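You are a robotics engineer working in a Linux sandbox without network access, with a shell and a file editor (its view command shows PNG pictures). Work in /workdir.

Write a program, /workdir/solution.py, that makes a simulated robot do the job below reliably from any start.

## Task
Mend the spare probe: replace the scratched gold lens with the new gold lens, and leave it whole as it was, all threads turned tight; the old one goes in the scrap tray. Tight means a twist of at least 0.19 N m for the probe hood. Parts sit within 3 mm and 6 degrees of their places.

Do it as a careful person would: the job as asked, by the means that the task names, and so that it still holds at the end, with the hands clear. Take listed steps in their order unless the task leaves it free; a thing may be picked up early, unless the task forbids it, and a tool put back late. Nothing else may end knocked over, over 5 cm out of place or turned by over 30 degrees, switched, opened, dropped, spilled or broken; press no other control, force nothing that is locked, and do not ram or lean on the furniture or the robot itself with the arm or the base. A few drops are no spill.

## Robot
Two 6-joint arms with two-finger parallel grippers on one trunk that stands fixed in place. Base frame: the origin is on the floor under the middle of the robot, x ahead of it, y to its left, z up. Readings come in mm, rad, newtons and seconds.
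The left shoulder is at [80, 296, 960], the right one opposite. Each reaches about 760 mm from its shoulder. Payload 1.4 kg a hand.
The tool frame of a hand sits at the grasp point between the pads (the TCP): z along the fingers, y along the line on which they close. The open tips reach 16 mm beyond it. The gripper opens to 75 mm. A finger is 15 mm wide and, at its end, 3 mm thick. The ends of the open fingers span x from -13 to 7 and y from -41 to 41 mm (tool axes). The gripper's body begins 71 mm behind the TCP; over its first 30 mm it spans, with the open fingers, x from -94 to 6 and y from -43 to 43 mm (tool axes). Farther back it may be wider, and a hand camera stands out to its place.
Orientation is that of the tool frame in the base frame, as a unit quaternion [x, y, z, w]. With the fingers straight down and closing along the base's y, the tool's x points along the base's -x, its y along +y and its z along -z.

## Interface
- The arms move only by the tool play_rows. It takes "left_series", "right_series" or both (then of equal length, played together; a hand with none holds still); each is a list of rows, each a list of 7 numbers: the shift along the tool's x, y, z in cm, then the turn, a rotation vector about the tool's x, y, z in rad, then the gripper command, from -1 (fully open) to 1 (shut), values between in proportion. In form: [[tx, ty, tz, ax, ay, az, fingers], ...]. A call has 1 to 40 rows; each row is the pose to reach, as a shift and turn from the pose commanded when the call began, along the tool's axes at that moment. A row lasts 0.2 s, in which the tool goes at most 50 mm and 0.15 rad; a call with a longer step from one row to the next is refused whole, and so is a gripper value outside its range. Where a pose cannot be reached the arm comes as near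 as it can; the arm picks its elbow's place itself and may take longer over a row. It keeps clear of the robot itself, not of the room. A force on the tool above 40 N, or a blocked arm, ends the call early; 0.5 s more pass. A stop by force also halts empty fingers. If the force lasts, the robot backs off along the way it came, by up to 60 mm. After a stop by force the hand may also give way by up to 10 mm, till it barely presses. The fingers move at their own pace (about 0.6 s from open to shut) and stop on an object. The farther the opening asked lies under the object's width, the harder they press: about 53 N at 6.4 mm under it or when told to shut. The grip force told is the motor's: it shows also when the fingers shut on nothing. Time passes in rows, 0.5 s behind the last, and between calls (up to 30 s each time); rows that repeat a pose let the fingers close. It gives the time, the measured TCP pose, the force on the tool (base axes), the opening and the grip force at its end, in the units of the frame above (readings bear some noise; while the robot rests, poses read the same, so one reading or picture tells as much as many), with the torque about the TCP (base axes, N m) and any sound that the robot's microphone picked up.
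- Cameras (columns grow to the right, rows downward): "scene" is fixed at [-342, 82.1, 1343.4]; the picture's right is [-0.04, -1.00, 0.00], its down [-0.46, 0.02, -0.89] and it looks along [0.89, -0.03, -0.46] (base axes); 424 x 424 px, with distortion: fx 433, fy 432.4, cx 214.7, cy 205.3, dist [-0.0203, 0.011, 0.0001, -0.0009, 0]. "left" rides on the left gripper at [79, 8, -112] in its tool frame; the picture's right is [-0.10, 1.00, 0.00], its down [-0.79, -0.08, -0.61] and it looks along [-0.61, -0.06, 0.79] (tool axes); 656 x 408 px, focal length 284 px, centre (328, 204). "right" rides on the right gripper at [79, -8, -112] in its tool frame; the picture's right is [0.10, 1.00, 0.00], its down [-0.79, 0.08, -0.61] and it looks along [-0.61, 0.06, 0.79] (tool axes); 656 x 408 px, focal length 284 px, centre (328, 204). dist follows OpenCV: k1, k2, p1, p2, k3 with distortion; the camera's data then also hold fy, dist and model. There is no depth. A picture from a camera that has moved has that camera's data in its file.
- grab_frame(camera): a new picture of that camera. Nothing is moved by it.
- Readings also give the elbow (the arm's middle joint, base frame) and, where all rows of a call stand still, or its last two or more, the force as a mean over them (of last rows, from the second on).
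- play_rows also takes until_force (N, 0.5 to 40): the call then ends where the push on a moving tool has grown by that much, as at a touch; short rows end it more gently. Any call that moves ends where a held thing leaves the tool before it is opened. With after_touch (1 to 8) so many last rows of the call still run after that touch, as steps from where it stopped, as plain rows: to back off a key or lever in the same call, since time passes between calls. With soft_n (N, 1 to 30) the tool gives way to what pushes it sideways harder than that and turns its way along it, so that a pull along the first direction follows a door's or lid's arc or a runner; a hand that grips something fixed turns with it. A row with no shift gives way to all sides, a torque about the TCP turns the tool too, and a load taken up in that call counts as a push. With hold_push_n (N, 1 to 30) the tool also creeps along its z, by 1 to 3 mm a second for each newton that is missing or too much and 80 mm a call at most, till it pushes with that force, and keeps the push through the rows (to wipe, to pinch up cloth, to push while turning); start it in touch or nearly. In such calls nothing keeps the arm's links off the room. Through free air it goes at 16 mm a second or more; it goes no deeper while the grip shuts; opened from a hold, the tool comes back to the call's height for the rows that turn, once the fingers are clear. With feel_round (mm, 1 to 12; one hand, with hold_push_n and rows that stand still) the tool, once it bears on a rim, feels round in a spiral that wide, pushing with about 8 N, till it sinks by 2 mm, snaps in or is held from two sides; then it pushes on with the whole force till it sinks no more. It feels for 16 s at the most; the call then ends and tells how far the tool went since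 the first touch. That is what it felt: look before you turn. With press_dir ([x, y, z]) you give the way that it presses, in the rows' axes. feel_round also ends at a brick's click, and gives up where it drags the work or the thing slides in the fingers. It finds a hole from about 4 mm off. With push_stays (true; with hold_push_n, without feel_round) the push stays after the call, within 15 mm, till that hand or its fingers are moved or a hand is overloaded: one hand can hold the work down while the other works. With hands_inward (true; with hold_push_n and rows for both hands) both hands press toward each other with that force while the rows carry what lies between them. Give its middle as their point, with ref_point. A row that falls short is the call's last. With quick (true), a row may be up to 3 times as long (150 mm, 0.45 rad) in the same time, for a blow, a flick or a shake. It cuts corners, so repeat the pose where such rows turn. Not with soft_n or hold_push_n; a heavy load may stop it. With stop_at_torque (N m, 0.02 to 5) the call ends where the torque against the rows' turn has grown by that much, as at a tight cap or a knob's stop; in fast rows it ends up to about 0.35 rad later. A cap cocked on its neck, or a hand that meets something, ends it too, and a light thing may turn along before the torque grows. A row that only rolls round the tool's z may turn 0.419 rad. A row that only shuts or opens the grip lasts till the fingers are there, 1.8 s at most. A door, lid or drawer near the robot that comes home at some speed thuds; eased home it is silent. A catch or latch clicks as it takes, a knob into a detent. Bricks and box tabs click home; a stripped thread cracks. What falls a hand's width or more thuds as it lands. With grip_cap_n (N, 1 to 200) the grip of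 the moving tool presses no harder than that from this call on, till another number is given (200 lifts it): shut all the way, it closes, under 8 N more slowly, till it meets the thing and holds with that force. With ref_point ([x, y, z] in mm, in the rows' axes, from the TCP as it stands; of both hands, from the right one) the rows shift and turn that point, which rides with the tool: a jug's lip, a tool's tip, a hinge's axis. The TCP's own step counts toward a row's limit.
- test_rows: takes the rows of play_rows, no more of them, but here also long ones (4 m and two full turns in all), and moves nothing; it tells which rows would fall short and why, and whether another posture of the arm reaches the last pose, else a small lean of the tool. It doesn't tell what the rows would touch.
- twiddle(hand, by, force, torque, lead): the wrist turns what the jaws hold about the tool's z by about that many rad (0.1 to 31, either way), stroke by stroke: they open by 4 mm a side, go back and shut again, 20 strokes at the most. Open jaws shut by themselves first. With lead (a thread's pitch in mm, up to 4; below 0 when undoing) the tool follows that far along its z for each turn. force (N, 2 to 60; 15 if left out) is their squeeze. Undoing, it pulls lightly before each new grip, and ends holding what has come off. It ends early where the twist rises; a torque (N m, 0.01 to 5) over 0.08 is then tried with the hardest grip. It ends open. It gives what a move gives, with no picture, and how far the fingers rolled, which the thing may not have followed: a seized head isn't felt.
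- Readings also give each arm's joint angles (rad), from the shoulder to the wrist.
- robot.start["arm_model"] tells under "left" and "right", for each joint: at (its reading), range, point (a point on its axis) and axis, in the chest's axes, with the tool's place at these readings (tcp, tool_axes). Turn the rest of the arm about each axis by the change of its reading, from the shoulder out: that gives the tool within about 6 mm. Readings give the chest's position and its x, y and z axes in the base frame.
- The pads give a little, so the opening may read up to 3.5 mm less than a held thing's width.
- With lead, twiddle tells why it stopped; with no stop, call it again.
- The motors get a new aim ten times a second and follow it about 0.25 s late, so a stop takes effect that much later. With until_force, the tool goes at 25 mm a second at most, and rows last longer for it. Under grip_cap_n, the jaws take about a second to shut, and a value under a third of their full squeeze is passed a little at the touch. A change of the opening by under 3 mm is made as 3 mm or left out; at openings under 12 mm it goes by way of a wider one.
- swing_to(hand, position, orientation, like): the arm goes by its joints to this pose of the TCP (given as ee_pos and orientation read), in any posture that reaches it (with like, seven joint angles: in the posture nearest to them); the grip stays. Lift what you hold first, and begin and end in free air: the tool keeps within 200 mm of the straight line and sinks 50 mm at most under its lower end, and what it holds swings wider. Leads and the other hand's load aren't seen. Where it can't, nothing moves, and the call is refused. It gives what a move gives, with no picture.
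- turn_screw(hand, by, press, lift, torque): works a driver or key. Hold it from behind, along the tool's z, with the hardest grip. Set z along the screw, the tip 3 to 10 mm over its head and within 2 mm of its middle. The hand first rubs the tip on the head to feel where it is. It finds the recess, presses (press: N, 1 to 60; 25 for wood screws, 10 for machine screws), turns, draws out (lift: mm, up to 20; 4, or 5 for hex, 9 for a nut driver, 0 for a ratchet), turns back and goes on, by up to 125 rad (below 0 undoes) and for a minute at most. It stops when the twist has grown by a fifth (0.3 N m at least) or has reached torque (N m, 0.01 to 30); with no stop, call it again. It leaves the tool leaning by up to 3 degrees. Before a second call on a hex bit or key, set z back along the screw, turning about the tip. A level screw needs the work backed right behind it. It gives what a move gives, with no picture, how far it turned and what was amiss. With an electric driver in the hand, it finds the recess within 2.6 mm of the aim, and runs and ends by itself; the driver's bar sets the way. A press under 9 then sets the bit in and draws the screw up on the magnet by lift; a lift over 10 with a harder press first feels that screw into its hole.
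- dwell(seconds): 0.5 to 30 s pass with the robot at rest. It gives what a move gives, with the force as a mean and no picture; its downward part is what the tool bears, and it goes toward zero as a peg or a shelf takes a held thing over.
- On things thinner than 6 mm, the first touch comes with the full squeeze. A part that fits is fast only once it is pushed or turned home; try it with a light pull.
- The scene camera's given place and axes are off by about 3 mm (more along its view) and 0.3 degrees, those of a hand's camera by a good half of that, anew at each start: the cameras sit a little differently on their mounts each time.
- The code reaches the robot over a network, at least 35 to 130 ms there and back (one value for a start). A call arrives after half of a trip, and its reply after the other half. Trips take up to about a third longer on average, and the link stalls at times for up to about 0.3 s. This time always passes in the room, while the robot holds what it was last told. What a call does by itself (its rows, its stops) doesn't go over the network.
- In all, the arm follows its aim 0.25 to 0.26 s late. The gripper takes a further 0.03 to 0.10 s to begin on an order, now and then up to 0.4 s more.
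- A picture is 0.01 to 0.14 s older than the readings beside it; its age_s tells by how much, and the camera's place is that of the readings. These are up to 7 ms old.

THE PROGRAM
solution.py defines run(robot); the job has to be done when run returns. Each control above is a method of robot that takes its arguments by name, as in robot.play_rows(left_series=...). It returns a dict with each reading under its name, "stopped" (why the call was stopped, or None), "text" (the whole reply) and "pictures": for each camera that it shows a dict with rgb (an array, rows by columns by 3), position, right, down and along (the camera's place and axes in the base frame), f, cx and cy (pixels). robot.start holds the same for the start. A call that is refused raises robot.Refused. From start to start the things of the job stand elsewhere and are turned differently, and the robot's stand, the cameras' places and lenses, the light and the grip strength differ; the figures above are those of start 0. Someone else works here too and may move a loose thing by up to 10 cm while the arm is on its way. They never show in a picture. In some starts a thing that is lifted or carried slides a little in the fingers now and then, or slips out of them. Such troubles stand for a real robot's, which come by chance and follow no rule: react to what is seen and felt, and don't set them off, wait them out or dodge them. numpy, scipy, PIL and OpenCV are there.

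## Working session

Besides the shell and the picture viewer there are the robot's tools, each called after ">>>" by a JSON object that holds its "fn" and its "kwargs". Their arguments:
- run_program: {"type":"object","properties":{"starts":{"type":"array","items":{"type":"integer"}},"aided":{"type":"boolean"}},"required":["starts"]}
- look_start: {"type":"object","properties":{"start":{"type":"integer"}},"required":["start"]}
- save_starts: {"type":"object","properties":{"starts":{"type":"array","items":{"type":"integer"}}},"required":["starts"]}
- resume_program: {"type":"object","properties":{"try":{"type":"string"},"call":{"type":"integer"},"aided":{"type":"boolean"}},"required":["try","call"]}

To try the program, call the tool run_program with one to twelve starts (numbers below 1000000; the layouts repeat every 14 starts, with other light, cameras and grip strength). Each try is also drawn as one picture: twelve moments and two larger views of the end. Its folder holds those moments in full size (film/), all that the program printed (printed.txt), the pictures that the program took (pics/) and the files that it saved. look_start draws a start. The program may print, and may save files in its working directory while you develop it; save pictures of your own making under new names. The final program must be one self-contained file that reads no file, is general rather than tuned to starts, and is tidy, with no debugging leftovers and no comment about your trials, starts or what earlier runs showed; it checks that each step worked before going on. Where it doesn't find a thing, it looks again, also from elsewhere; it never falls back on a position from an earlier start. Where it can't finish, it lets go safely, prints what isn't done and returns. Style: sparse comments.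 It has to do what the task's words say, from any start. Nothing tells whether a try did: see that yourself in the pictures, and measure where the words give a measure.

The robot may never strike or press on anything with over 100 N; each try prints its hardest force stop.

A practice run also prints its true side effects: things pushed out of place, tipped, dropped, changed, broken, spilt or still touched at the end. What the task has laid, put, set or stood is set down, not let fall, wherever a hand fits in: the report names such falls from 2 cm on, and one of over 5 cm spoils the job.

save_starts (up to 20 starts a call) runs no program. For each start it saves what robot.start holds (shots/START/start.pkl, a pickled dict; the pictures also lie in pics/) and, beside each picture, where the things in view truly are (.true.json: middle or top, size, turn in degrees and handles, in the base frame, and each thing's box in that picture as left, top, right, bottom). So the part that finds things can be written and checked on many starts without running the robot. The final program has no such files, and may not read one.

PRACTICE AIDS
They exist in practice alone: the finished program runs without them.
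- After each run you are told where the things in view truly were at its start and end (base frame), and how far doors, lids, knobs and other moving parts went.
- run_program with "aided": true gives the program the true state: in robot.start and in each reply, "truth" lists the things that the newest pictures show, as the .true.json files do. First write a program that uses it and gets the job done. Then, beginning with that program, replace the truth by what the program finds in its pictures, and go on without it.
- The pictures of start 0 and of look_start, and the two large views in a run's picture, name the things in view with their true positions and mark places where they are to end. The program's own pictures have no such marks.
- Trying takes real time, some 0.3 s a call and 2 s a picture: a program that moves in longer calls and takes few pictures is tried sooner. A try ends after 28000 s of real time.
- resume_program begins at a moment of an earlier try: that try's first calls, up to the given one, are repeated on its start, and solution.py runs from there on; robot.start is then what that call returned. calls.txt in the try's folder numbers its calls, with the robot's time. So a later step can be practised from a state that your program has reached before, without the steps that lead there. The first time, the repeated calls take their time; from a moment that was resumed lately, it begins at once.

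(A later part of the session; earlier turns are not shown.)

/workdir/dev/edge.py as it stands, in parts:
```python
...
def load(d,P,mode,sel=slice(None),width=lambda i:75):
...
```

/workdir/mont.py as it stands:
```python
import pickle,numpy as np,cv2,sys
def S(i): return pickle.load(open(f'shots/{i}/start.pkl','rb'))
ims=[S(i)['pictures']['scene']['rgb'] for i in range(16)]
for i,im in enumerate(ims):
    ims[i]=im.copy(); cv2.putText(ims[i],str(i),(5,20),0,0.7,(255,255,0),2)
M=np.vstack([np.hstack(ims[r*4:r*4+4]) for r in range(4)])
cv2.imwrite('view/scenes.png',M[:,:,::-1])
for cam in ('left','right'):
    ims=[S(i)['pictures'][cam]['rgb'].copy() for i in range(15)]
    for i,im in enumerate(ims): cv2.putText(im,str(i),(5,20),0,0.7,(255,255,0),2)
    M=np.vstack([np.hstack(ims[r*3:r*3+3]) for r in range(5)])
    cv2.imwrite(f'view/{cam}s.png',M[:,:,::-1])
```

>>> {"fn": "run_program", "kwargs": {"starts": [1,2,3,13], "aided": true}}

```text
start 1: the program ran to its end; ended at 350 s after 159 calls; force stops 0; side effects: none; picture: runs/012_start1/film.png
truly, at the start (base frame, mm): gold lens middle [518.0, -39.0, 750.0], turned 105.0 degrees; probe hood middle [513.0, 159.0, 837.0], turned -45.0 degrees; optical flat case middle [272.0, 385.0, 749.0], turned -47.0 degrees; scrap tray middle [654.0, 88.0, 752.0], turned -45.0 degrees
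truly, at the end (base frame, mm): gold lens middle [518.0, -39.0, 750.0], turned 105.0 degrees; red stop ring middle [345.0, 43.0, 750.0], turned -132.0 degrees; probe hood middle [397.0, 84.0, 772.0], turned 105.0 degrees; scratched gold lens middle [583.0, -23.0, 755.0], turned -53.0 degrees; scrap tray top [654.0, 88.0, 743.0], turned -45.0 degrees; scrap tray middle [654.0, 88.0, 752.0], turned -45.0 degrees; leaflet middle [710.0, 318.0, 873.0], turned -35.0 degrees
  232.1] stroke 7 1.1
[ 104  257.1] stroke 8 5.15
[ 109  267.8] spot hood [408.   88.  804.8]
[ 109  267.8] pitch hood 16.0
[ 109  267.8] >> take hood 0.28 3
[ 113  278.8] look 11 ['0.92'] probe [521.4 164.6] off [  1.6  -9.7  13.  -37.3  47.8  42.6] 
        T probe hood: [513.0, 159.0, 841.0] z[809.0, 873.0] tilt 0 yaw 124.0
[ 118  284.6] look 12 ['0.87'] probe [521.4 164.7] off [  2.6  -9.7  13.7 -35.7  46.4  42.4]
[ 120  287.4] look 13 ['0.85'] probe [521.4 164.7] off [  3.9 -10.2  11.9 -37.4  45.3  41.8]
[ 130  303.0] look 14 ['0.90', '0.86'] probe [521.5 164.7] off [  2.7 -10.8   9.7 -34.2  46.8  42.6] held [  1.    0.1 185.4] lean [ 0.6 -0.2] hold [-10.5  -0.  -20.1] 
        T probe hood: [514.0, 159.0, 893.0] z[860.0, 925.0] tilt 1 yaw 124.0 
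        T blue lens: [513.0, 159.0, 834.0] z[824.0, 845.0] tilt 0 yaw -45.0 
        T scratched gold lens: [513.0, 159.0, 819.0] z[809.0, 830.0] tilt 0 yaw -45.0
[ 130  303.0] >> set_down [408.   88.  804.8]
[ 134  309.5] look 15 ['0.92'] probe [521.5 164.7] off [  2.8 -10.5  10.2 -35.   47.2  42.6] held [-117.8  -74.4   94.5] lean [-2.4  1.4] hold [ -9.6  -0.1 -20.4] 
        T probe hood: [395.0, 85.0, 802.0] z[768.0, 836.0] tilt 3 yaw 105.0 
        T red stop ring: [345.0, 43.0, 750.0] z[740.0, 761.0] tilt 180 yaw -132.0 
        T blue lens: [371.0, 159.0, 755.0] z[736.0, 774.0] tilt 90 yaw -37.0 
        T scratched gold lens: [583.0, -23.0, 755.0] z[735.0, 775.0] tilt 90 yaw -53.0
[ 136  312.5] lower 1.8 [-1.5  0.2 -0. ]
[ 137  313.5] lower 0.3 [-1.6  0.2 -0.1]
[ 138  314.5] lower -1.2 [-1.7  0.1 -0.1]
[ 139  315.6] lower -2.7 [-1.7 -0.  -0.3]
[ 140  316.6] lower -4.2 [-1.6  0.1 -0.4]
[ 141  317.6] lower -5.7 [-1.6  0.3 -0.4]
[ 141  317.6] >> release
[ 145  322.3] look 16 [] probe [521.5 164.7] off [  2.8 -10.5  10.2 -35.   47.3  42.6] 
        T probe hood: [397.0, 84.0, 772.0] z[740.0, 805.0] tilt 0 yaw 105.0
[ 145  322.3] refit hood True 0.83 [406.7  88.  805.1] [406.4  87.6 805.3]
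[ 145  322.3] spot stop ring and blue lens [468. 292. 776.]
[ 145  322.3] pitch stop ring and blue lens 16.0
[ 145  322.3] >> take stop ring and blue lens 0.28 1
[ 150  337.1] look 17 ['0.44'] probe [521.5 164.7] off [  2.8 -10.5  10.2 -35.   47.4  42.6]
[ 153  340.4] look 18 ['0.39'] probe [521.5 164.7] off [  2.8 -10.5  10.2 -35.   47.7  42.6]
[ 155  342.9] look 19 ['0.46'] probe [521.5 164.7] off [  2.8 -10.5  10.2 -35.   47.7  42.6]
Not done: the fingers missed the stop ring and blue lens
[ 159  350.3] end cpu 18.44

start 2: the program ran to its end; ended at 341 s after 163 calls; force stops 0; side effects: none; picture: runs/012_start2/film.png
truly, at the start (base frame, mm): gold lens middle [598.0, 104.0, 750.0], turned -25.0 degrees; red stop ring middle [513.0, 230.0, 849.0], turned -45.0 degrees; probe hood middle [513.0, 230.0, 837.0], turned -45.0 degrees; scrap tray top [458.0, 127.0, 743.0], turned 12.0 degrees; optical flat case middle [272.0, 456.0, 749.0], turned -47.0 degrees; scrap tray middle [458.0, 127.0, 752.0], turned 12.0 degrees; leaflet middle [629.0, 441.0, 873.0], turned -45.0 degrees
truly, at the end (base frame, mm): gold lens middle [598.0, 104.0, 750.0], turned -25.0 degrees; blue lens middle [464.0, 278.0, 755.0], turned -147.0 degrees; probe hood middle [475.0, 362.0, 772.0], turned 142.0 degrees; scratched gold lens middle [478.0, 195.0, 755.0], turned 117.0 degrees; scrap tray top [458.0, 127.0, 743.0], turned 12.0 degrees; scrap tray middle [458.0, 127.0, 752.0], turned 12.0 degrees; leaflet middle [629.0, 441.0, 873.0], turned -45.0 degrees
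truly, parts that move: brown mailer right inner wall turns from 90 (shut) to 0 (open) degrees: 0 at the start, 0 to 0 on the way, 0 at the end
06.1] stroke 2 2.61
[  57  128.3] stroke 3 2.94
[  67  154.8] stroke 4 2.99
[  74  177.3] stroke 5 2.78
[  85  205.0] stroke 6 2.97
[  94  230.1] stroke 7 2.88
[ 103  254.8] stroke 8 4.9
[ 108  265.2] spot hood [456.  364.  804.8]
[ 108  265.2] pitch hood 16.0
[ 108  265.2] >> take hood 0.28 3
[ 112  269.6] look 11 ['0.86'] probe [493.3 232. ] off [ 0.   0.  24.4 65.9  2.2 -1.4] 
        T probe hood: [512.0, 230.0, 841.0] z[809.0, 873.0] tilt 0 yaw 125.0
[ 114  271.4] look 12 ['0.88'] probe [493.2 232. ] off [-1.2  0.4 26.2 65.6  2.  -1.8]
[ 116  274.0] look 13 ['0.81'] probe [493.2 231.8] off [-1.8 -2.4 22.1 64.1  2.4 -2.7]
[ 128  292.1] look 14 ['0.92', '0.84'] probe [493.3 232.3] off [-3.2  0.5 23.3 66.   2.4 -1.3] held [ -3.5   1.  183.5] lean [ 1.2 -0. ] hold [-10.7   0.5 -22.2] 
        T probe hood: [509.0, 231.0, 890.0] z[857.0, 923.0] tilt 1 yaw 125.0 
        T blue lens: [512.0, 230.0, 835.0] z[824.0, 846.0] tilt 1 yaw -45.0 
        T scratched gold lens: [512.0, 230.0, 820.0] z[809.0, 830.0] tilt 1 yaw -45.0
[ 128  292.1] >> set_down [456.  364.  804.8]
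[ 132  298.5] look 15 ['0.89'] probe [493.3 232.3] off [-2.3  0.2 23.2 65.3  2.9 -1.5] held [-42.  130.8  96.3] lean [ 0.4 -0.2] hold [-10.4   0.5 -22.3] 
        T probe hood: [474.0, 362.0, 805.0] z[773.0, 838.0] tilt 0 yaw 142.0 
        T blue lens: [464.0, 278.0, 755.0] z[734.0, 776.0] tilt 90 yaw -147.0 
        T scratched gold lens: [478.0, 195.0, 755.0] z[737.0, 772.0] tilt 90 yaw 117.0
[ 134  301.7] lower 0.5 [-3.3  0.4 -1.5]
[ 135  302.7] lower -1.0 [-3.   0.1 -1.7]
[ 136  303.7] lower -2.5 [-2.9  0.  -2.1]
[ 137  304.7] lower -4.0 [-3.  -0.1 -2.2]
[ 138  305.7] lower -5.5 [-3.  -0.1 -2.3]
[ 139  306.7] lower -7.0 [-2.9 -0.1 -2.4]
[ 139  306.7] >> release
[ 143  311.3] look 16 [] probe [493.3 232.3] off [-2.3  0.2 23.2 65.3  3.  -1.5] 
        T probe hood: [475.0, 362.0, 772.0] z[740.0, 805.0] tilt 0 yaw 142.0
[ 143  311.3] refit hood True 0.84 [453.2 364.5 804.1] [453.8 364.7 805.8]
[ 143  311.3] spot stop ring and blue lens [360. 256. 776.]
[ 143  311.3] pitch stop ring and blue lens 16.0
[ 143  311.3] >> take stop ring and blue lens 0.28 1
[ 148  319.1] look 17 ['0.46'] probe [493.3 232.3] off [-2.3  0.2 23.2 65.3  3.1 -1.5]
[ 151  322.4] look 18 ['0.43'] probe [493.3 232.3] off [-2.3  0.2 23.2 65.3  3.4 -1.5]
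[ 153  324.8] look 19 ['0.45'] probe [493.3 232.3] off [-2.3  0.2 23.2 65.3  3.6 -1.5]
Not done: the fingers missed the stop ring and blue lens
[ 163  340.5] end cpu 4.62

start 3: the program ran to its end; ended at 816 s after 446 calls; force stops 0; side effects: none; picture: runs/012_start3/film.png
truly, at the start (base frame, mm): gold lens middle [543.0, -96.0, 750.0], turned 157.0 degrees; probe hood middle [442.0, 159.0, 837.0], turned -45.0 degrees; scrap tray top [482.0, 16.0, 743.0], turned 92.0 degrees; optical flat case middle [202.0, 385.0, 749.0], turned -47.0 degrees; brown mailer right lid wing middle [151.0, 592.0, 741.0], turned to 0.0 degrees (shut 90.0, open 0.0); brown mailer right back ear middle [99.0, 525.0, 741.0], turned to 0.0 degrees (shut 90.0, open 0.0); brown mailer right outer wall middle [48.0, 461.0, 741.0], turned to -0.0 degrees (shut 90.0, open 0.0); brown mailer lid middle [81.0, 661.0, 741.0], turned to -0.0 degrees (shut 90.0, open 0.0); scrap tray middle [482.0, 16.0, 752.0], turned 92.0 degrees; brown mailer back wall middle [23.0, 603.0, 741.0], turned to -0.0 degrees (shut 90.0, open 0.0); brown mailer tuck flap middle [136.0, 716.0, 741.0], turned to -0.0 degrees (shut 90.0, open 0.0); leaflet middle [237.0, 817.0, 873.0], turned -45.0 degrees; brown mailer middle [-35.0, 544.0, 741.0], turned -45.0 degrees; leaflet middle [528.0, 306.0, 873.0], turned -47.0 degrees
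truly, at the end (base frame, mm): red stop ring middle [441.0, 159.0, 849.0], turned -44.0 degrees; probe hood middle [442.0, 159.0, 837.0], turned 135.0 degrees; scratched gold lens middle [477.0, 21.0, 754.0], turned -30.0 degrees; scrap tray top [482.0, 15.0, 743.0], turned 92.0 degrees; leaflet middle [528.0, 306.0, 873.0], turned -47.0 degrees; scrap tray middle [482.0, 15.0, 752.0], turned 92.0 degrees
truly, parts that move: brown mailer right lid wing turns from 90 (shut) to 0 (open) degrees: 0 at the start, 0 to 0 on the way, 0 at the end; brown mailer right back ear turns from 90 (shut) to 0 (open) degrees: 0 at the start, 0 to 0 on the way, 0 at the end; brown mailer right outer wall turns from 90 (shut) to 0 (open) degrees: -0 at the start, -0 to -0 on the way, -0 at the end; brown mailer lid turns from 90 (shut) to 0 (open) degrees: -0 at the start, -0 to -0 on the way, -0 at the end; brown mailer back wall turns from 90 (shut) to 0 (open) degrees: -0 at the start, -0 to -0 on the way, -0 at the end; brown mailer tuck flap turns from 90 (shut) to 0 (open) degrees: -0 at the start, -0 to -0 on the way, -0 at the end
yaw 136.0
[ 352  591.3] line_up [-0.3  0.2  4.2] [ 0.1 -0.1 -0. ]
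[ 361  602.9] look 56 ['0.92', '0.86'] probe [452.  167.3] off [-15.3   2.5  -3.9 -23.8  11.6 -45.5] held [ -0.2   0.7 149.3] lean [ 0.3 -0.4] hold [ -9.9   0.1 -20.8] 
        T probe hood: [441.0, 160.0, 857.0] z[824.0, 889.0] tilt 0 yaw 136.0
[ 361  602.9] line_up [-0.3  0.8 -0.1] [0.4 0.3 0.1]
[ 363  604.5] look 57 ['0.92', '0.88'] probe [452.1 167.3] off [-16.7   2.4  -3.8 -24.1  14.9 -45.9] held [  0.3   0.7 149.4] lean [ 0.2 -0.2] hold [ -9.8   0.1 -20.8] 
        T probe hood: [442.0, 160.0, 857.0] z[824.0, 889.0] tilt 0 yaw 136.0
[ 363  604.5] line_up [0.3 0.8 0. ] [0.2 0.2 0.2]
[ 365  606.1] look 58 ['0.94', '0.88'] probe [452.1 167.3] off [-17.    2.4  -4.1 -24.7  14.1 -45.5] held [  0.1  -0.  149.4] lean [0.3 0. ] hold [ -9.9   0.1 -20.8] 
        T probe hood: [442.0, 159.0, 857.0] z[824.0, 889.0] tilt 0 yaw 135.0
[ 365  606.1] line_up [ 0. -0. -0.] [-0.   0.3 -0.3]
[ 366  607.3] lower 14.5 [ 1.1 -0.3 14.8]
[ 367  608.3] lower 13.0 [ 1.  -0.2 13.7]
[ 368  609.3] lower 11.5 [ 0.4 -0.1 11.9]
[ 369  610.4] lower 10.0 [ 0.9 -0.2 11.8]
[ 370  611.4] lower 8.5 [ 0.5 -0.2  9.7]
[ 371  612.4] lower 7.0 [ 0.7 -0.5  7.8]
[ 372  613.4] lower 5.5 [ 1.2 -0.3  6.9]
[ 373  614.5] lower 4.0 [ 1.1 -0.6  5.9]
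[ 374  615.5] lower 2.5 [ 1.  -0.5  5.1]
[ 375  616.5] lower 1.0 [ 0.5 -0.4  4.6]
[ 376  617.5] lower -0.5 [0.2 0.1 0.8]
[ 377  618.6] lower -2.0 [0.5 0.4 0.4]
[ 378  619.6] lower -3.5 [0.5 0.2 0.3]
[ 379  620.6] lower -5.0 [0.5 0.2 0.3]
[ 379  620.6] hood on 0.28
[ 390  644.8] stroke 0 False 0.07
[ 396  665.0] stroke 1 False 0.1
[ 406  692.6] stroke 2 False 0.09
[ 412  712.8] stroke 3 False 0.06
[ 418  733.0] stroke 4 False 0.08
[ 424  753.7] stroke 5 False 0.1
[ 430  774.8] stroke 6 False 0.08
[ 436  795.2] stroke 7 False 0.25
[ 442  810.6] STOP play_rows stopped in row 5 (left hand): the torque grew by the amount asked; the commanded pose is now the measured one | t: 810.6 left_ee_pos: [439.6, 155.5, 845.5] left_orientation: [-0.464, 0.877, 0.062, 0.109] left_ft_force: [-0.7, 0.4, -0.1] left_ft_torque: [0.08, 0.04, -0.11] left_gripper_width: 43.1 left_grasp_force: 24.2 left_joint angles: [0.361, 0.592, 0.0, 1.573, 0.925, 1.817, 1.328] left_elbow: [215.9, 241.
[ 442  810.6] stroke 8 True -0.11
[ 446  815.5] look 59 ['0.92'] probe [452.3 167.3] off [ -9.3   3.3  -2.1 -30.5  17.2 -43.4] 
        T probe hood: [442.0, 159.0, 837.0] z[805.0, 869.0] tilt 0 yaw 135.0
[ 446  815.5] end cpu 11.08

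start 13: the program ran to its end; ended at 262 s after 112 calls; force stops 0; side effects: none; picture: runs/012_start13/film.png
truly, at the start (base frame, mm): gold lens middle [468.0, 166.0, 750.0], turned -168.0 degrees; probe hood middle [513.0, 89.0, 837.0], turned -45.0 degrees; scrap tray top [634.0, -20.0, 743.0], turned -91.0 degrees; sphere case middle [201.0, 244.0, 752.0], turned -47.0 degrees; optical flat case middle [272.0, 315.0, 749.0], turned -47.0 degrees; leaflet middle [611.0, 332.0, 873.0], turned -57.0 degrees
truly, at the end (base frame, mm): gold lens middle [468.0, 166.0, 750.0], turned -168.0 degrees; red stop ring middle [513.0, 89.0, 849.0], turned -45.0 degrees; probe hood middle [512.0, 89.0, 841.0], turned -40.0 degrees; scrap tray top [634.0, -20.0, 743.0], turned -91.0 degrees; scrap tray middle [634.0, -20.0, 752.0], turned -91.0 degrees; leaflet middle [611.0, 332.0, 873.0], turned -57.0 degrees; optical flat case middle [272.0, 315.0, 749.0], turned -47.0 degrees
truly, parts that move: brown mailer right lid wing turns from 90 (shut) to 0 (open) degrees: 0 at the start, 0 to 0 on the way, 0 at the end
[   2    4.2] >> survey
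[   4    6.7] look 1 [] probe [0. 0.] off [  0. -40.  50. -45.   0.   0.] 
        T probe hood: [513.0, 89.0, 837.0] z[805.0, 869.0] tilt 0 yaw -45.0 
        T gold lens: [468.0, 166.0, 750.0] z[740.0, 761.0] tilt 0 yaw -168.0
[   7   10.5] look 2 [] probe [0. 0.] off [  0. -40.  50. -45.   0.   0.]
[  10   14.3] look 3 [] probe [0. 0.] off [  0. -40.  50. -45.   0.   0.] 
        T red stop ring: [513.0, 89.0, 849.0] z[839.0, 860.0] tilt 0 yaw -45.0
[  10   14.3] tray True [633.6 -36.8]
[  10   14.3] refit new lens True 0.73 [471.9 160.  761. ] [471.2 160.3 760.3]
[  13   18.6] look 4 ['0.75'] probe [512.7  82.9] off [ -1.  -20.5  42.4 -18.   -7.7  25.3]
[  16   23.6] look 5 ['0.75'] probe [512.9  85.2] off [  0.5 -17.1  39.  -14.8  -1.2  38.3]
[  16   23.6] >> unscrew
[  20   31.4] look 6 ['0.88'] probe [510.   83.3] off [  0.1 -16.3  40.  -16.4  -6.2  38.7]
[  23   38.7] look 7 ['0.82'] probe [508.1  84.2] off [ -0.8 -12.6  40.3 -12.  -11.6  35.7]
[  26   44.1] look 8 ['0.79'] probe [508.4  83.7] off [ -0.   -8.5  32.   -8.4 -10.5  36.9]
[  29   48.3] look 9 ['0.86'] probe [508.4  83.6] off [ -0.5  -8.9  20.8  -1.8 -11.7  37. ]
[  31   52.7] look 10 ['0.82'] probe [507.9  84.3] off [ 1.1 -6.7 12.9  5.  -9.8 35.8]
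[  41   74.0] stroke 0 0.86
[  45   77.5] look 11 ['0.87'] probe [507.8  84. ] off [ -0.1  -5.9  14.3   5.2 -10.1  34.9] 
        T probe hood: [513.0, 89.0, 838.0] z[805.0, 870.0] tilt 0 yaw 138.0
[  53  101.9] stroke 1 0.8
[  62  126.8] stroke 2 1.23
[  69  149.1] stroke 3 1.09
[  78  174.0] stroke 4 0.78
[  89  201.9] stroke 5 1.16
[  99  228.4] stroke 6 0.97
[ 107  251.9] stroke 7 4.9
Not done: there is no room on the table for the hood
[ 112  262.4] end cpu 2.29
```

```bash
cd /workdir && cat > dev/an4.py <<'EOF'
import pickle,sys,numpy as np
np.set_printoptions(precision=0,suppress=True,linewidth=220,formatter={'float':lambda x:f"{x:6.1f}"})
P=pickle.load(open(sys.argv[1]+'/plays.pkl','rb'))
a,b=int(sys.argv[2]),int(sys.argv[3])
for p in P:
    if a<=p['n']<=b:
        print(f"{p['n']:4d} {'/'.join(p['who'][:3])[:24]:24s}",'H' if p['held'] else ' ','dq',1000*(p['q']-p['q0']),'lag',1000*(p['aims'][-1]-p['q']),'F',np.array(p['F']),'Mz',p['M'][2])
EOF
python3 dev/an4.py runs/012_start3 0 45; python3 dev/an4.py runs/012_start3 105 215
```

```text
   1 jaws/work/run              dq [  -0.5    0.5   -0.4    0.1   -0.6   -0.1] lag [   0.5   -0.5    0.4   -0.1    0.6    0.1] F [   0.1   -0.3    0.3] Mz -0.02
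   2 follow/move/travel         dq [ 984.3  151.8  -96.9 -104.6    3.4  759.9] lag [   2.6   20.0  -25.7  -21.3   20.6   12.0] F [  -3.3    1.5   -2.3] Mz -0.04
   4 follow/move/travel         dq [ 276.7  -81.5   67.8  -75.9    0.2   -6.0] lag [   5.1  -24.4   15.8  -22.6   20.5    2.2] F [   2.9   -1.3    1.3] Mz 0.01
   5 follow/move/travel         dq [  -3.9   15.6   -2.5    1.9   -0.6    1.2] lag [  -6.3   20.0  -10.2   -8.9    5.3    3.1] F [  -2.2    1.3   -0.5] Mz -0.03
   7 follow/move/travel         dq [ 301.2   82.0  -64.1   21.9  -18.6   -1.1] lag [   3.6   20.0  -25.1   23.6  -19.6    3.3] F [  -2.5    3.5   -1.4] Mz 0.02
   9 follow/move/travel         dq [-178.6  295.5 -337.1  -98.6    2.2   51.9] lag [  -7.5   18.9  -13.6  -31.4   -2.5    7.3] F [  -4.5    1.9   -1.3] Mz -0.03
  10 follow/move/travel         dq [   2.4   -7.0    7.4   -4.5   -2.2   -2.0] lag [  -0.6  -34.1   14.9  -26.9   -6.9   -8.8] F [   3.5   -3.1    1.8] Mz 0.04
  12 follow/move/travel         dq [ 436.5 -498.0  523.9  117.0   -5.3   -2.9] lag [   6.5  -18.9   13.2   25.8  -14.2   11.4] F [   1.7   -2.1    0.8] Mz -0.03
  13 follow/move/travel         dq [  -4.5   21.8   -2.2    1.1    3.3    0.9] lag [  -0.9   19.3  -20.6   20.0   11.8   -5.9] F [  -1.2    2.2   -2.4] Mz 0.04
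  15 jaws/reach_hood/unscrew    dq [  -0.1   -0.1   -0.3   -0.2    0.0   -0.0] lag [  -0.8   19.4  -20.3   20.2   11.7   -5.9] F [  -1.3    2.8   -1.9] Mz -0.01
  16 follow/move/travel         dq [-697.3  485.5 -234.2 -264.8  256.6 1103.2] lag [  -5.7   21.6  -22.3   22.2   17.6   15.2] F [  -2.7    1.4   -0.9] Mz -0.02
  17 follow/move/travel         dq [   3.5   -3.7   -1.0   -1.2   -3.8    3.8] lag [   4.7  -34.6  -21.3    6.3   -0.7   -3.6] F [   0.3    0.5   -1.8] Mz -0.01
  19 follow/move/travel         dq [ -33.1    1.7   -3.6    8.6 -501.0 -2204.0] lag [  -7.5   22.5  -19.0   18.5  -18.2  -17.9] F [  -5.2   -0.4   -1.0] Mz 0.0
  20 follow/move/travel         dq [   2.1   -5.4    1.5   -2.3   -0.5   -4.0] lag [  -0.3  -32.1   -7.2   -8.8    3.1   -0.1] F [   2.2   -0.6   -0.5] Mz -0.01
  22 follow/move/travel         dq [  19.8  -64.8  101.8 -191.4  246.5 1094.0] lag [   7.8  -32.9   19.7  -29.0   24.8   19.2] F [   5.0   -0.1   -0.2] Mz -0.08
  23 follow/move/travel         dq [  -0.3   -0.0   -0.4   -0.3    3.7    4.1] lag [  -0.5  -29.0   10.3  -28.6   14.6    1.9] F [   4.1   -0.8    0.0] Mz -0.01
  25 settle/reach_hood/unscre   dq [   0.3    2.1   15.9  -19.1    1.9   -4.0] lag [  -0.3   -2.1   16.4  -24.6   19.4  -12.1] F [   1.6   -0.6    0.4] Mz 0.02
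  26 settle/reach_hood/unscre   dq [  -0.9   -0.9    0.0  -10.4    1.4    6.9] lag [   0.9    0.9   -0.8  -20.2   19.3   10.3] F [   0.9    0.0    0.7] Mz -0.04
  27 follow/move/reach_hood     dq [   1.7   64.3  122.4 -171.4   -1.3   -0.9] lag [   2.5   25.6   11.4  -22.3    4.2   -5.3] F [   0.7    0.5    1.9] Mz -0.02
  29 follow/revolve/unscrew     dq [ -15.3  102.2 -180.8  360.7 -277.9 -1589.1] lag [  -3.1   25.1  -19.2   23.0  -16.9  -17.8] F [  -4.6    1.0   -1.0] Mz 0.05
  31 settle/unscrew/g           dq [   0.1   -3.7    1.9    5.7    6.9   -5.0] lag [  -0.1  -31.9   -2.7   18.4   21.1    4.1] F [   0.3   -0.2   -1.8] Mz 0.0
  32 settle/unscrew/g           dq [   0.4   -2.7    0.5   -5.1    4.8    0.2] lag [  -0.4  -32.8   -1.3  -18.2   19.6   14.4] F [   1.2    0.0   -1.1] Mz -0.05
  33 jaws/unscrew/g             dq [   0.7   -0.4    0.1   -5.3    2.1    2.0] lag [  -1.1  -32.4   -1.4  -13.0   17.5   12.4] F [   3.0   -1.4   -1.2] Mz -0.02
  34 follow/revolve/unscrew     dq [  33.1   -1.7    5.3   -2.9  546.4 3166.0] lag [   5.8   29.3  -24.1   27.0   19.0   27.9] F [  -5.3    2.6   -0.6] Mz -0.1
  35 follow/move/unscrew        dq [  -1.6   -2.0   -2.2    7.8   -1.2   10.0] lag [   1.6  -38.4  -28.4   30.8    1.5   -8.4] F [  -0.4    1.3   -8.5] Mz 0.01
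  36 follow/move/unscrew        dq [   1.7    3.5    0.2   -6.6    0.1   -0.1] lag [   4.1   15.5   11.4  -19.4    3.9  -12.0] F [  -0.2    0.5    2.1] Mz 0.02
  37 relax/unscrew/g            dq [  -1.4   -1.4    0.5    0.2   -0.2   -0.0] lag [   1.4    0.1   -1.3   -0.1    0.6    1.7] F [  -1.1   -0.3    0.6] Mz -0.01
  38 jaws/unscrew/g             dq [   0.2    0.2   -0.5    1.4   -0.1    2.1] lag [   1.2   -0.1   -0.9   -1.5    0.7   -0.4] F [  -0.2    0.2   -0.9] Mz 0.03
  40 follow/revolve/unscrew     dq [ -37.1    3.5    1.9    1.6 -560.9 -3176.1] lag [  -2.0   27.7  -27.9   28.3  -16.3  -16.6] F [  -5.3    0.8    0.3] Mz 0.0
  41 settle/unscrew/g           dq [   0.9   -4.3    1.1   -4.1    4.4   -6.0] lag [  -0.9  -35.1   -1.9    4.2   17.5  -10.1] F [   1.4   -0.2   -1.6] Mz 0.04
  42 jaws/unscrew/g             dq [   0.3   -5.0    0.0   -1.0   -0.1    0.0] lag [  -1.2  -30.1   -1.9    5.2   17.6  -10.1] F [   2.5   -0.6   -0.1] Mz 0.04
  43 follow/revolve/unscrew     dq [  37.8    4.1   -5.7    8.6  563.7 3175.1] lag [   5.4   29.9  -20.3   19.8   10.5   22.1] F [  -4.3    1.5    0.5] Mz -0.09
  44 follow/move/unscrew        dq [  -3.0   -2.7   -0.3    4.2   -3.6    4.0] lag [   3.0  -39.8  -30.6   34.5    2.8   -1.3] F [  -0.7    0.7   -9.8] Mz -0.03
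  45 follow/move/unscrew        dq [   2.4    2.6    0.5   -6.9    1.8   -0.0] lag [   8.2   24.2    0.3   -9.4    8.4   -2.7] F [  -1.2    1.6    1.8] Mz -0.02
 105 relax/unscrew/g            dq [  -1.5   -1.5    0.1   -0.3   -0.2    0.0] lag [   1.5   -1.1   -0.9    3.7    0.7    0.1] F [   0.5   -1.2    0.8] Mz -0.01
 106 jaws/unscrew/g             dq [  -0.3   -0.2    0.1    0.2    0.1   -0.0] lag [   1.8   -0.9   -0.9    3.5    0.6    0.1] F [   1.8   -0.6   -0.1] Mz -0.01
 107 follow/revolve/unscrew     dq [ -19.3 -105.4  178.3 -344.9 -280.9 -1576.1] lag [  -7.6  -30.8   14.6  -27.9  -20.1  -17.0] F [   4.2   -2.2   -0.9] Mz 0.05
 108 follow/move/unscrew        dq [   1.3  -62.0 -136.7  199.8   -0.1   -3.0] lag [  -1.3  -33.2  -18.3   17.1    0.6    3.1] F [  -0.3    0.0   -2.6] Mz 0.02
 109 jaws/take/g                dq [  -0.7   -8.4   -0.1    0.8    0.3   -0.1] lag [  -0.6  -24.8  -18.2   16.4    0.4    3.1] F [   1.4   -0.3   -2.0] Mz 0.03
 110 follow/move/travel         dq [   1.1   16.4  -15.6    3.5   -0.4    0.1] lag [  -1.5   22.9  -24.4   23.6   -3.3    5.7] F [  -4.2    1.6   -1.5] Mz -0.02
 111 follow/move/travel         dq [  -2.1  -14.5    1.9   -1.2   -1.6   -0.1] lag [  -2.1  -27.8  -26.3   18.0   -0.9    5.8] F [  -0.2    0.2   -1.9] Mz 0.02
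 113 follow/move/take           dq [   0.3   17.9   24.6  -23.0    1.9    0.0] lag [  -3.1   26.2   12.9  -23.3    3.6    6.8] F [  -0.2   -0.3    0.9] Mz -0.01
 114 settle/take/g              dq [   2.0   -9.8    1.0   -6.1    3.6    7.1] lag [  -2.0  -30.2   -1.8  -18.1   15.7    7.5] F [   1.5   -0.6   -0.6] Mz -0.03
 115 settle/take/g              dq [  -0.3    6.8   -1.2   -1.7    0.1   -2.0] lag [   0.3   25.8    0.4  -23.4   18.6    0.9] F [  -0.9    0.0    1.0] Mz -0.04
 116 settle/take/g              dq [   0.6   -3.8    1.9   -6.6    1.6   -0.2] lag [  -0.6  -28.7   -2.7  -21.4   20.5    8.9] F [   2.7   -0.4   -0.2] Mz 0.0
 118 follow/move/take           dq [  -2.8   54.7  120.3 -169.1   -3.1    0.0] lag [  -6.9   27.7   11.2  -23.7   -7.5   -1.0] F [   0.3    0.5    2.0] Mz 0.02
 119 settle/take/g              dq [   0.7    1.4   -0.3   -7.0   -0.3    2.1] lag [  -0.7   -2.9   -0.5  -21.4    2.4    9.8] F [   1.2    1.2    0.4] Mz -0.01
 121 settle/take/g              dq [   1.3    3.1    0.5   -6.6    1.9   -2.0] lag [  -1.3   27.5   -1.3  -17.9    0.2    1.9] F [  -0.4    0.2    1.4] Mz 0.01
 122 settle/take/g              dq [  -0.5    4.0   -0.3    1.7    0.2   -0.1] lag [   0.5   25.5   -0.5   19.9    1.8  -10.9] F [  -1.2    0.9    0.7] Mz 0.04
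 123 relax/take/g               dq [   0.2   -1.3    0.1   -0.4   -0.1    0.0] lag [  -0.2   -0.4   -0.8    1.4    2.1   -1.1] F [   1.3   -0.5    0.3] Mz 0.02
 124 jaws/take/g                dq [   1.1   -0.1    0.1    0.1    1.4   -0.1] lag [  -1.3   -0.3   -0.9    1.3    0.8   -1.0] F [   1.0   -0.7    1.2] Mz -0.02
 125 follow/move/take         H dq [   0.9   -2.8   -9.8   17.6   -0.4    0.1] lag [  -0.9  -38.5  -27.1   33.6    2.4   -1.2] F [   0.1    0.1   -2.9] Mz 0.0
 126 follow/move/take         H dq [  -0.7  -56.1 -126.4  195.7    0.3   -0.1] lag [   0.7  -31.4  -33.8   25.1    1.7   -1.0] F [  -0.7   -0.2   -3.4] Mz 0.05
 128 follow/move/travel       H dq [  -0.8    0.6   -1.1    3.5   -0.5   -1.9] lag [   0.8  -19.4  -24.5   26.0    2.6    0.8] F [  -0.4   -0.2   -2.0] Mz 0.0
 129 follow/move/travel       H dq [ 338.3 -191.4  261.0  -80.7   -0.7   -2.1] lag [   2.8  -27.0   10.9  -29.3   20.6   11.5] F [   3.0   -2.1   -0.8] Mz -0.03
 130 follow/move/travel       H dq [  -4.9  152.6  190.6 -329.3   -0.0    2.0] lag [  -8.3   16.0   17.0  -38.1    2.6    1.3] F [  -0.1    0.3    0.8] Mz 0.0
 132 follow/move/set_down     H dq [  -4.3   80.8    4.0  -65.4   -3.8   -0.0] lag [  -7.8   18.6    0.3  -32.7   -6.9   -0.6] F [  -0.7    0.3   -0.2] Mz 0.0
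 133 lower/set_down/g         H dq [   1.9    7.2   11.7  -21.4    2.0   -0.0] lag [  -1.7   21.6    9.3  -26.0   -0.3   -0.7] F [   0.2    0.3    2.8] Mz 0.02
 134 lower/set_down/g         H dq [   1.2   -0.4    1.1   -1.5    0.4    1.9] lag [  -2.9   25.7    9.7  -29.7   -0.7   -2.6] F [  -0.2    0.6    5.0] Mz 0.01
 135 lower/set_down/g         H dq [   0.4    0.2    0.1    0.0   -0.2    0.0] lag [  -3.3   29.2   11.1  -35.0   -0.5   -2.6] F [   0.4    0.4    5.4] Mz -0.02
 136 lower/set_down/g         H dq [  -0.5    0.2   -0.0   -0.1    0.3   -0.1] lag [  -2.8   32.8   12.6  -40.1   -0.8   -2.6] F [  -0.9    0.6    5.9] Mz -0.02
 137 lower/set_down/g         H dq [  -0.9    0.9   -0.5    0.1   -0.5    0.1] lag [  -1.8   35.6   14.6  -45.5   -0.2   -2.7] F [  -0.6    1.4    7.9] Mz -0.04
 138 lower/set_down/g         H dq [   1.3   -0.0    0.8   -1.3    0.3   -0.1] lag [  -3.1   39.5   15.2  -49.4   -0.6   -2.6] F [  -1.0    1.2    7.5] Mz 0.0
 139 lower/set_down/g         H dq [  -1.2   -0.3    0.2    0.3   -0.4    0.1] lag [  -1.9   43.6   16.4  -54.8   -0.2   -2.7] F [  -0.7    2.2    8.4] Mz -0.01
 140 relax/release/g          H dq [   1.5   -1.4   -0.2    1.5    0.2   -2.1] lag [  -1.5   -0.2   -0.5   -0.5    1.8    1.0] F [  -0.8    1.0    1.0] Mz -0.03
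 141 jaws/release/g           H dq [  -0.0   -0.2    0.0    0.1   -0.0   -0.0] lag [  -1.5   -0.0   -0.5   -0.6    1.8    1.0] F [  -0.3   -1.0   -0.1] Mz 0.0
 142 follow/move/release        dq [  -0.4 -116.3  -69.1  186.4    0.2   -0.1] lag [   0.4  -27.5  -21.4   21.1    1.8   -1.0] F [  -0.4    0.7   -2.0] Mz 0.01
 144 jaws/take/g                dq [   0.7   -5.4    0.1    0.3   -0.3    0.1] lag [  -0.2  -22.1  -21.5   20.8    2.2   -1.1] F [   1.3   -0.1   -2.2] Mz 0.0
 145 follow/move/travel         dq [   0.1  -73.1  -77.1  147.0   -0.0   -2.0] lag [  -0.1  -20.9  -24.7   22.0    2.1    0.9] F [   0.0    0.5   -2.5] Mz 0.01
 146 follow/move/travel         dq [-338.8  141.2 -286.4  107.5    4.9    4.0] lag [  -4.6   31.6  -31.9   31.1    6.7    9.4] F [  -4.1    0.8   -1.5] Mz -0.02
 147 follow/move/travel         dq [   6.8    8.7   -9.4   10.8   -2.9   -2.0] lag [   4.7   22.9  -22.5   20.3  -14.9    0.4] F [  -2.7    1.2   -0.9] Mz -0.01
 149 follow/move/take           dq [   7.2    5.5   28.5  -29.9    0.9    0.0] lag [   4.3   26.9   14.7  -27.2   -2.7    0.8] F [   0.7    0.2    1.3] Mz -0.03
 150 settle/take/g              dq [   0.0   -1.6   -0.2   -2.2    7.0    4.0] lag [  -0.0   -0.0   -0.6  -24.5   18.9    8.3] F [   0.6    0.3    0.4] Mz -0.02
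 151 settle/take/g              dq [  -0.1    1.7    0.0  -12.0   -0.9   -0.0] lag [   0.1   25.5   -0.8  -19.5    2.2  -12.5] F [   0.4    0.1    1.7] Mz 0.02
 153 follow/move/take           dq [  -4.9   38.3   90.6 -118.9   -2.0    0.0] lag [  -7.2   30.9    7.7  -22.2  -11.0   -7.2] F [  -0.6   -0.6    1.9] Mz 0.05
 154 settle/take/g              dq [   1.0   -1.2    0.2   -5.3   -4.6   -6.1] lag [  -1.0   -0.5   -1.0  -23.9  -15.6  -10.5] F [   1.3   -0.8   -0.9] Mz 0.02
 155 settle/take/g              dq [   1.0   -0.3    0.5   -4.4    4.6    2.1] lag [  -1.0   -1.3   -1.3  -24.7   16.0    8.3] F [   1.2    0.0    0.3] Mz -0.03
 157 settle/take/g              dq [   1.8    4.3   -0.6   -7.2    4.7    2.1] lag [  -1.8   27.2   -0.1  -24.3   18.2    8.3] F [  -1.6    1.3    1.0] Mz -0.05
 158 settle/take/g              dq [  -4.0    2.6   -0.3    1.4   -4.6   -2.1] lag [  -8.7   27.2   -0.5   -3.6  -15.8   -9.6] F [   0.1   -0.3    1.6] Mz 0.06
 159 settle/take/g              dq [   0.8   -1.4    0.8   -1.6    4.7    2.1] lag [  -1.2    0.6   -1.6  -23.6   15.9    7.5] F [   0.2   -0.6    0.3] Mz -0.01
 160 relax/take/g               dq [   1.2   -0.1    0.2    0.3   -1.7   -0.1] lag [  -1.5   -0.7   -1.0   -2.1    1.8   -0.9] F [   0.3    1.1   -0.2] Mz 0.0
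 161 jaws/take/g                dq [  -0.5    0.7   -0.7    0.1    0.2   -0.0] lag [  -1.1   -1.4   -0.3   -2.2    1.6   -0.9] F [  -1.6    0.8   -0.3] Mz -0.01
 162 follow/move/take         H dq [   1.6  -10.4   -8.6   21.0   -0.2    0.1] lag [  -1.9  -30.8  -28.3   30.3    0.3   -1.1] F [   0.2   -0.4   -2.3] Mz 0.02
 163 follow/move/take         H dq [   0.1   -7.8  -12.2   32.7   -0.0    0.0] lag [  -0.4  -34.1  -27.8   22.3    0.1   -1.0] F [  -0.2   -0.7   -2.8] Mz 0.01
 165 follow/move/travel       H dq [ 510.7  132.3 -199.3   62.6  -10.3   -1.9] lag [   1.8   25.5  -26.1   21.1  -11.6   -7.3] F [  -2.5    3.9   -1.4] Mz 0.05
 166 follow/move/travel       H dq [  -6.1   88.3  103.1 -184.5    3.4    1.9] lag [  -8.7   23.3   14.0  -32.7    8.2   -0.1] F [   0.2   -0.3    1.3] Mz -0.04
 168 follow/move/set_down     H dq [   1.6   54.9   23.3  -75.2    1.8    2.1] lag [  -5.2   25.3   15.5  -33.8   10.7   -1.8] F [  -0.5   -1.3    1.4] Mz 0.01
 169 lower/set_down/g         H dq [   0.8    3.2    6.8  -15.9   -0.3    0.1] lag [  -3.7   27.8   11.2  -26.1    3.0   -2.1] F [   0.4    0.0    0.8] Mz -0.01
 170 lower/set_down/g         H dq [   0.8    2.0    0.8   -3.2    0.4   -0.1] lag [  -4.5   28.8   11.2  -27.3    2.6   -2.0] F [   0.2    0.0    1.4] Mz 0.02
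 171 lower/set_down/g         H dq [   0.4    0.9    2.1   -3.9   -0.1    0.0] lag [  -4.9   31.0    9.8  -27.7    2.7   -2.0] F [   0.1    0.2    3.4] Mz 0.01
 172 lower/set_down/g         H dq [   0.1    0.2   -0.1   -0.2   -0.0    0.0] lag [  -5.0   33.8   10.6  -31.8    2.8   -2.0] F [  -0.7    1.2    5.9] Mz -0.02
 173 lower/set_down/g         H dq [  -1.2    0.1    0.5   -1.6   -0.3    0.1] lag [  -3.8   36.9   10.7  -34.5    3.1   -2.1] F [  -0.7    0.1    5.2] Mz -0.03
 174 lower/set_down/g         H dq [   0.8    1.5   -1.6    0.6    0.4   -0.1] lag [  -4.6   38.6   12.9  -39.4    2.6   -2.0] F [  -1.2    1.8    6.1] Mz -0.04
 175 lower/set_down/g         H dq [   0.1    0.0   -0.1   -0.1   -0.0    0.0] lag [  -4.7   41.7   13.6  -43.5    2.7   -2.0] F [  -1.9    1.4    6.3] Mz -0.05
 176 relax/release/g          H dq [   1.2   -2.0    0.7    0.6   -1.7   -0.1] lag [  -1.5    1.2   -1.5   -2.4    1.8   -0.9] F [  -1.4    1.5    1.7] Mz 0.0
 177 jaws/release/g           H dq [  -1.0   -0.2    0.1   -0.3   -0.4    0.1] lag [  -0.5    1.4   -1.5   -2.1    2.1   -1.0] F [   0.1   -0.3    0.6] Mz -0.01
 178 follow/move/release        dq [  -0.1  -71.1  -30.5  106.2   -1.0   -2.0] lag [  -0.2  -30.6  -29.9   29.0    1.0    1.0] F [   0.2    0.3   -2.2] Mz -0.04
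 180 jaws/take/g                dq [  -0.2   -0.3   -7.1    9.1    0.1   -0.0] lag [  -0.0  -30.3  -22.8   19.9    1.0    1.0] F [   0.1    0.5   -2.0] Mz 0.01
 181 follow/move/travel         dq [   0.1  -59.0  -59.6  119.8   -0.0    0.0] lag [  -0.4  -30.1  -26.5   28.6    0.1   -1.0] F [   0.3    0.4   -2.6] Mz -0.01
 182 follow/move/travel         dq [-518.8 -150.2  150.6   -7.2    1.3    2.9] lag [  -4.8   23.6  -30.6   28.1  -18.4   -7.1] F [  -3.7    1.1   -0.9] Mz 0.04
 183 follow/move/travel         dq [   5.6   -2.8   -6.6    7.2    1.7    0.1] lag [   6.2  -29.6  -24.0   20.8   -9.1   -4.4] F [  -0.3   -0.5   -1.2] Mz 0.02
 185 follow/move/take           dq [   7.4   13.5   16.5  -26.2   -0.2    0.0] lag [   3.4   23.4   18.9  -33.7   -8.5   -6.1] F [   0.6    0.8    0.9] Mz -0.01
 186 settle/take/g              dq [  -0.6   -3.1    1.0   -3.7    5.3   -0.1] lag [   0.3  -27.6   -1.7  -25.8   16.7  -11.3] F [   1.1   -0.4   -0.5] Mz 0.02
 188 follow/move/take           dq [  -5.0   33.6   51.0  -81.8   -5.0   -0.0] lag [  -8.2   23.9   10.2  -26.5  -12.0   -8.1] F [   0.1   -0.3    0.6] Mz 0.01
 189 settle/take/g              dq [   2.7   -3.9    2.0   -9.0   -0.3   -2.9] lag [  -3.0  -29.2   -2.8  -23.0  -17.4  -13.2] F [   2.5   -1.2   -1.2] Mz 0.03
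 190 settle/take/g              dq [  -0.5   -2.5    0.1   -1.6    4.2   -0.1] lag [   0.2  -29.9   -0.9  -22.2   16.2   -2.8] F [   2.8   -1.1   -1.3] Mz 0.0
 192 settle/take/g              dq [   0.2    3.0   -1.3   -5.9    0.9    0.0] lag [  -0.5   28.9    0.5  -20.3   19.2   -2.8] F [  -0.4    0.2    1.6] Mz 0.01
 193 settle/take/g              dq [   0.5    2.9    1.3    0.9    4.2   -0.0] lag [  -0.9   28.9   -2.1   20.8   19.4   -2.8] F [   0.1   -0.7    0.6] Mz -0.02
 194 relax/take/g               dq [  -0.1   -0.5   -0.6   -0.2   -4.0    2.0] lag [  -0.3    0.0   -0.2    1.0    4.5   -4.8] F [   0.9   -1.2   -0.2] Mz 0.0
 195 jaws/take/g                dq [   0.0   -0.0    0.1    0.1    2.0   -2.0] lag [  -0.3    0.0   -0.2    1.0    2.5   -2.8] F [   0.0   -0.3   -0.4] Mz -0.01
 196 follow/move/take         H dq [   0.7  -15.8   -2.6   19.3   -0.3    0.1] lag [  -1.0  -28.3  -32.1   33.4    0.8   -2.9] F [  -0.1   -0.5   -1.9] Mz 0.02
 197 follow/move/take         H dq [   0.8  -15.9   -8.9   31.0    1.7    0.1] lag [  -1.1  -29.1  -28.6   25.4   -1.1   -2.9] F [  -0.6    0.9   -3.1] Mz -0.01
 199 follow/move/travel       H dq [ 255.4  376.7 -610.7  231.4  162.6  507.8] lag [   1.2   29.8  -23.9   21.9   20.6   13.6] F [  -5.3    3.4   -1.1] Mz -0.02
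 200 follow/move/travel       H dq [  -6.0   39.2   92.6 -124.5   -0.3    2.1] lag [  -9.4   34.0    0.3  -21.5    4.4    2.8] F [  -0.5   -0.3    0.7] Mz 0.01
 202 follow/move/set_down     H dq [  -4.1   40.9   34.8  -80.6   -2.0   -0.0] lag [  -7.1   29.1   13.7  -29.8   -0.0    1.7] F [  -0.1   -0.5    0.8] Mz 0.02
 203 lower/set_down/g         H dq [   3.9    1.8    8.8  -13.7    2.0   -0.0] lag [  -3.1   31.4    7.4  -22.7   -0.4    0.8] F [   0.9   -0.4    0.3] Mz -0.02
 204 lower/set_down/g         H dq [  -0.4    0.4    1.5   -5.7    0.1    0.0] lag [  -2.7   33.5    7.4  -21.0   -0.5    0.7] F [   0.0    0.0    1.1] Mz -0.01
 205 lower/set_down/g         H dq [   0.1    2.0    0.5   -1.5   -0.0   -0.0] lag [  -2.7   34.1    8.4  -23.5   -0.5    0.8] F [   0.5   -0.4    2.9] Mz -0.05
 206 lower/set_down/g         H dq [   0.1    0.3    0.3   -0.9   -0.0   -0.0] lag [  -2.8   36.4    9.6  -26.6   -0.4    0.8] F [  -0.5    0.4    4.9] Mz 0.02
 207 lower/set_down/g         H dq [   0.0    0.3   -0.2   -0.3   -0.0    0.0] lag [  -2.9   38.7   11.1  -30.2   -0.4    0.7] F [  -0.2   -0.3    5.3] Mz 0.03
 208 lower/set_down/g         H dq [   0.0    0.1   -0.2   -0.2   -0.0    0.0] lag [  -2.9   41.3   12.6  -34.0   -0.4    0.7] F [  -0.5    0.6    5.7] Mz 0.02
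 209 relax/release/g          H dq [   1.1   -2.2   -0.1    0.0   -0.4    0.1] lag [  -1.4    1.7   -0.7    0.8    0.9   -2.9] F [   0.8    0.3    1.8] Mz 0.03
 210 jaws/release/g           H dq [  -0.5   -0.6    1.2   -0.5    0.2    0.0] lag [  -0.9    2.3   -1.9    1.3    0.7   -2.9] F [   1.8   -1.1    0.6] Mz 0.02
 211 follow/move/release        dq [  -0.6  -34.3  -18.0   64.7   -1.8   -0.1] lag [   0.3  -34.4  -29.4   25.3    2.3   -2.7] F [  -0.6    0.2   -2.0] Mz 0.01
 213 jaws/take/g                dq [   0.4   -3.4   -0.9    1.2   -0.1    0.1] lag [  -0.1  -31.0  -28.5   24.1    2.5   -2.8] F [   1.1   -1.1   -1.9] Mz 0.01
 214 follow/move/travel         dq [  -0.2   -7.4   -5.5   26.7    0.1   -0.1] lag [  -0.2  -36.9  -27.2   24.2    0.5   -2.7] F [  -1.0    0.0   -2.0] Mz 0.0
 215 follow/move/travel         dq [ 136.7  180.4 -245.9 -333.1   15.8 -275.9] lag [   2.1   39.5  -41.4  -20.9  -16.6  -16.6] F [  -5.1    5.8    0.8] Mz 0.02
```

```bash
cd /workdir && ls runs/011_start0/*.jpg | tr '\n' ' ' | sed 's/runs\/011_start0\///g'; python3 dev/mont.py runs/011_start0/v0192.jpg runs/011_start0/v0229.jpg runs/011_start0/v0246.jpg runs/011_start0/v0253.jpg runs/011_start0/v0294.jpg runs/011_start0/v0161.jpg -c 3 --crop 460 0 860 480 -s 1.3 -g 1
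```

```text
v0004.jpg v0007.jpg v0010.jpg v0014.jpg v0017.jpg v0020.jpg v0023.jpg v0025.jpg v0033.jpg v0116.jpg v0121.jpg v0124.jpg v0132.jpg v0136.jpg v0147.jpg v0152.jpg v0156.jpg v0161.jpg v0167.jpg v0170.jpg v0181.jpg v0186.jpg v0189.jpg v0192.jpg v0200.jpg v0203.jpg v0215.jpg v0220.jpg v0223.jpg v0229.jpg v0242.jpg v0246.jpg v0248.jpg v0253.jpg v0260.jpg v0264.jpg v0268.jpg v0271.jpg v0275.jpg v0282.jpg v0286.jpg v0288.jpg v0294.jpg v0304.jpg v0308.jpg v0313.jpg v0316.jpg v0320.jpg v0327.jpg v0331.jpg v0335.jpg v0337.jpg v0343.jpg v0350.jpg v0383.jpg 
```

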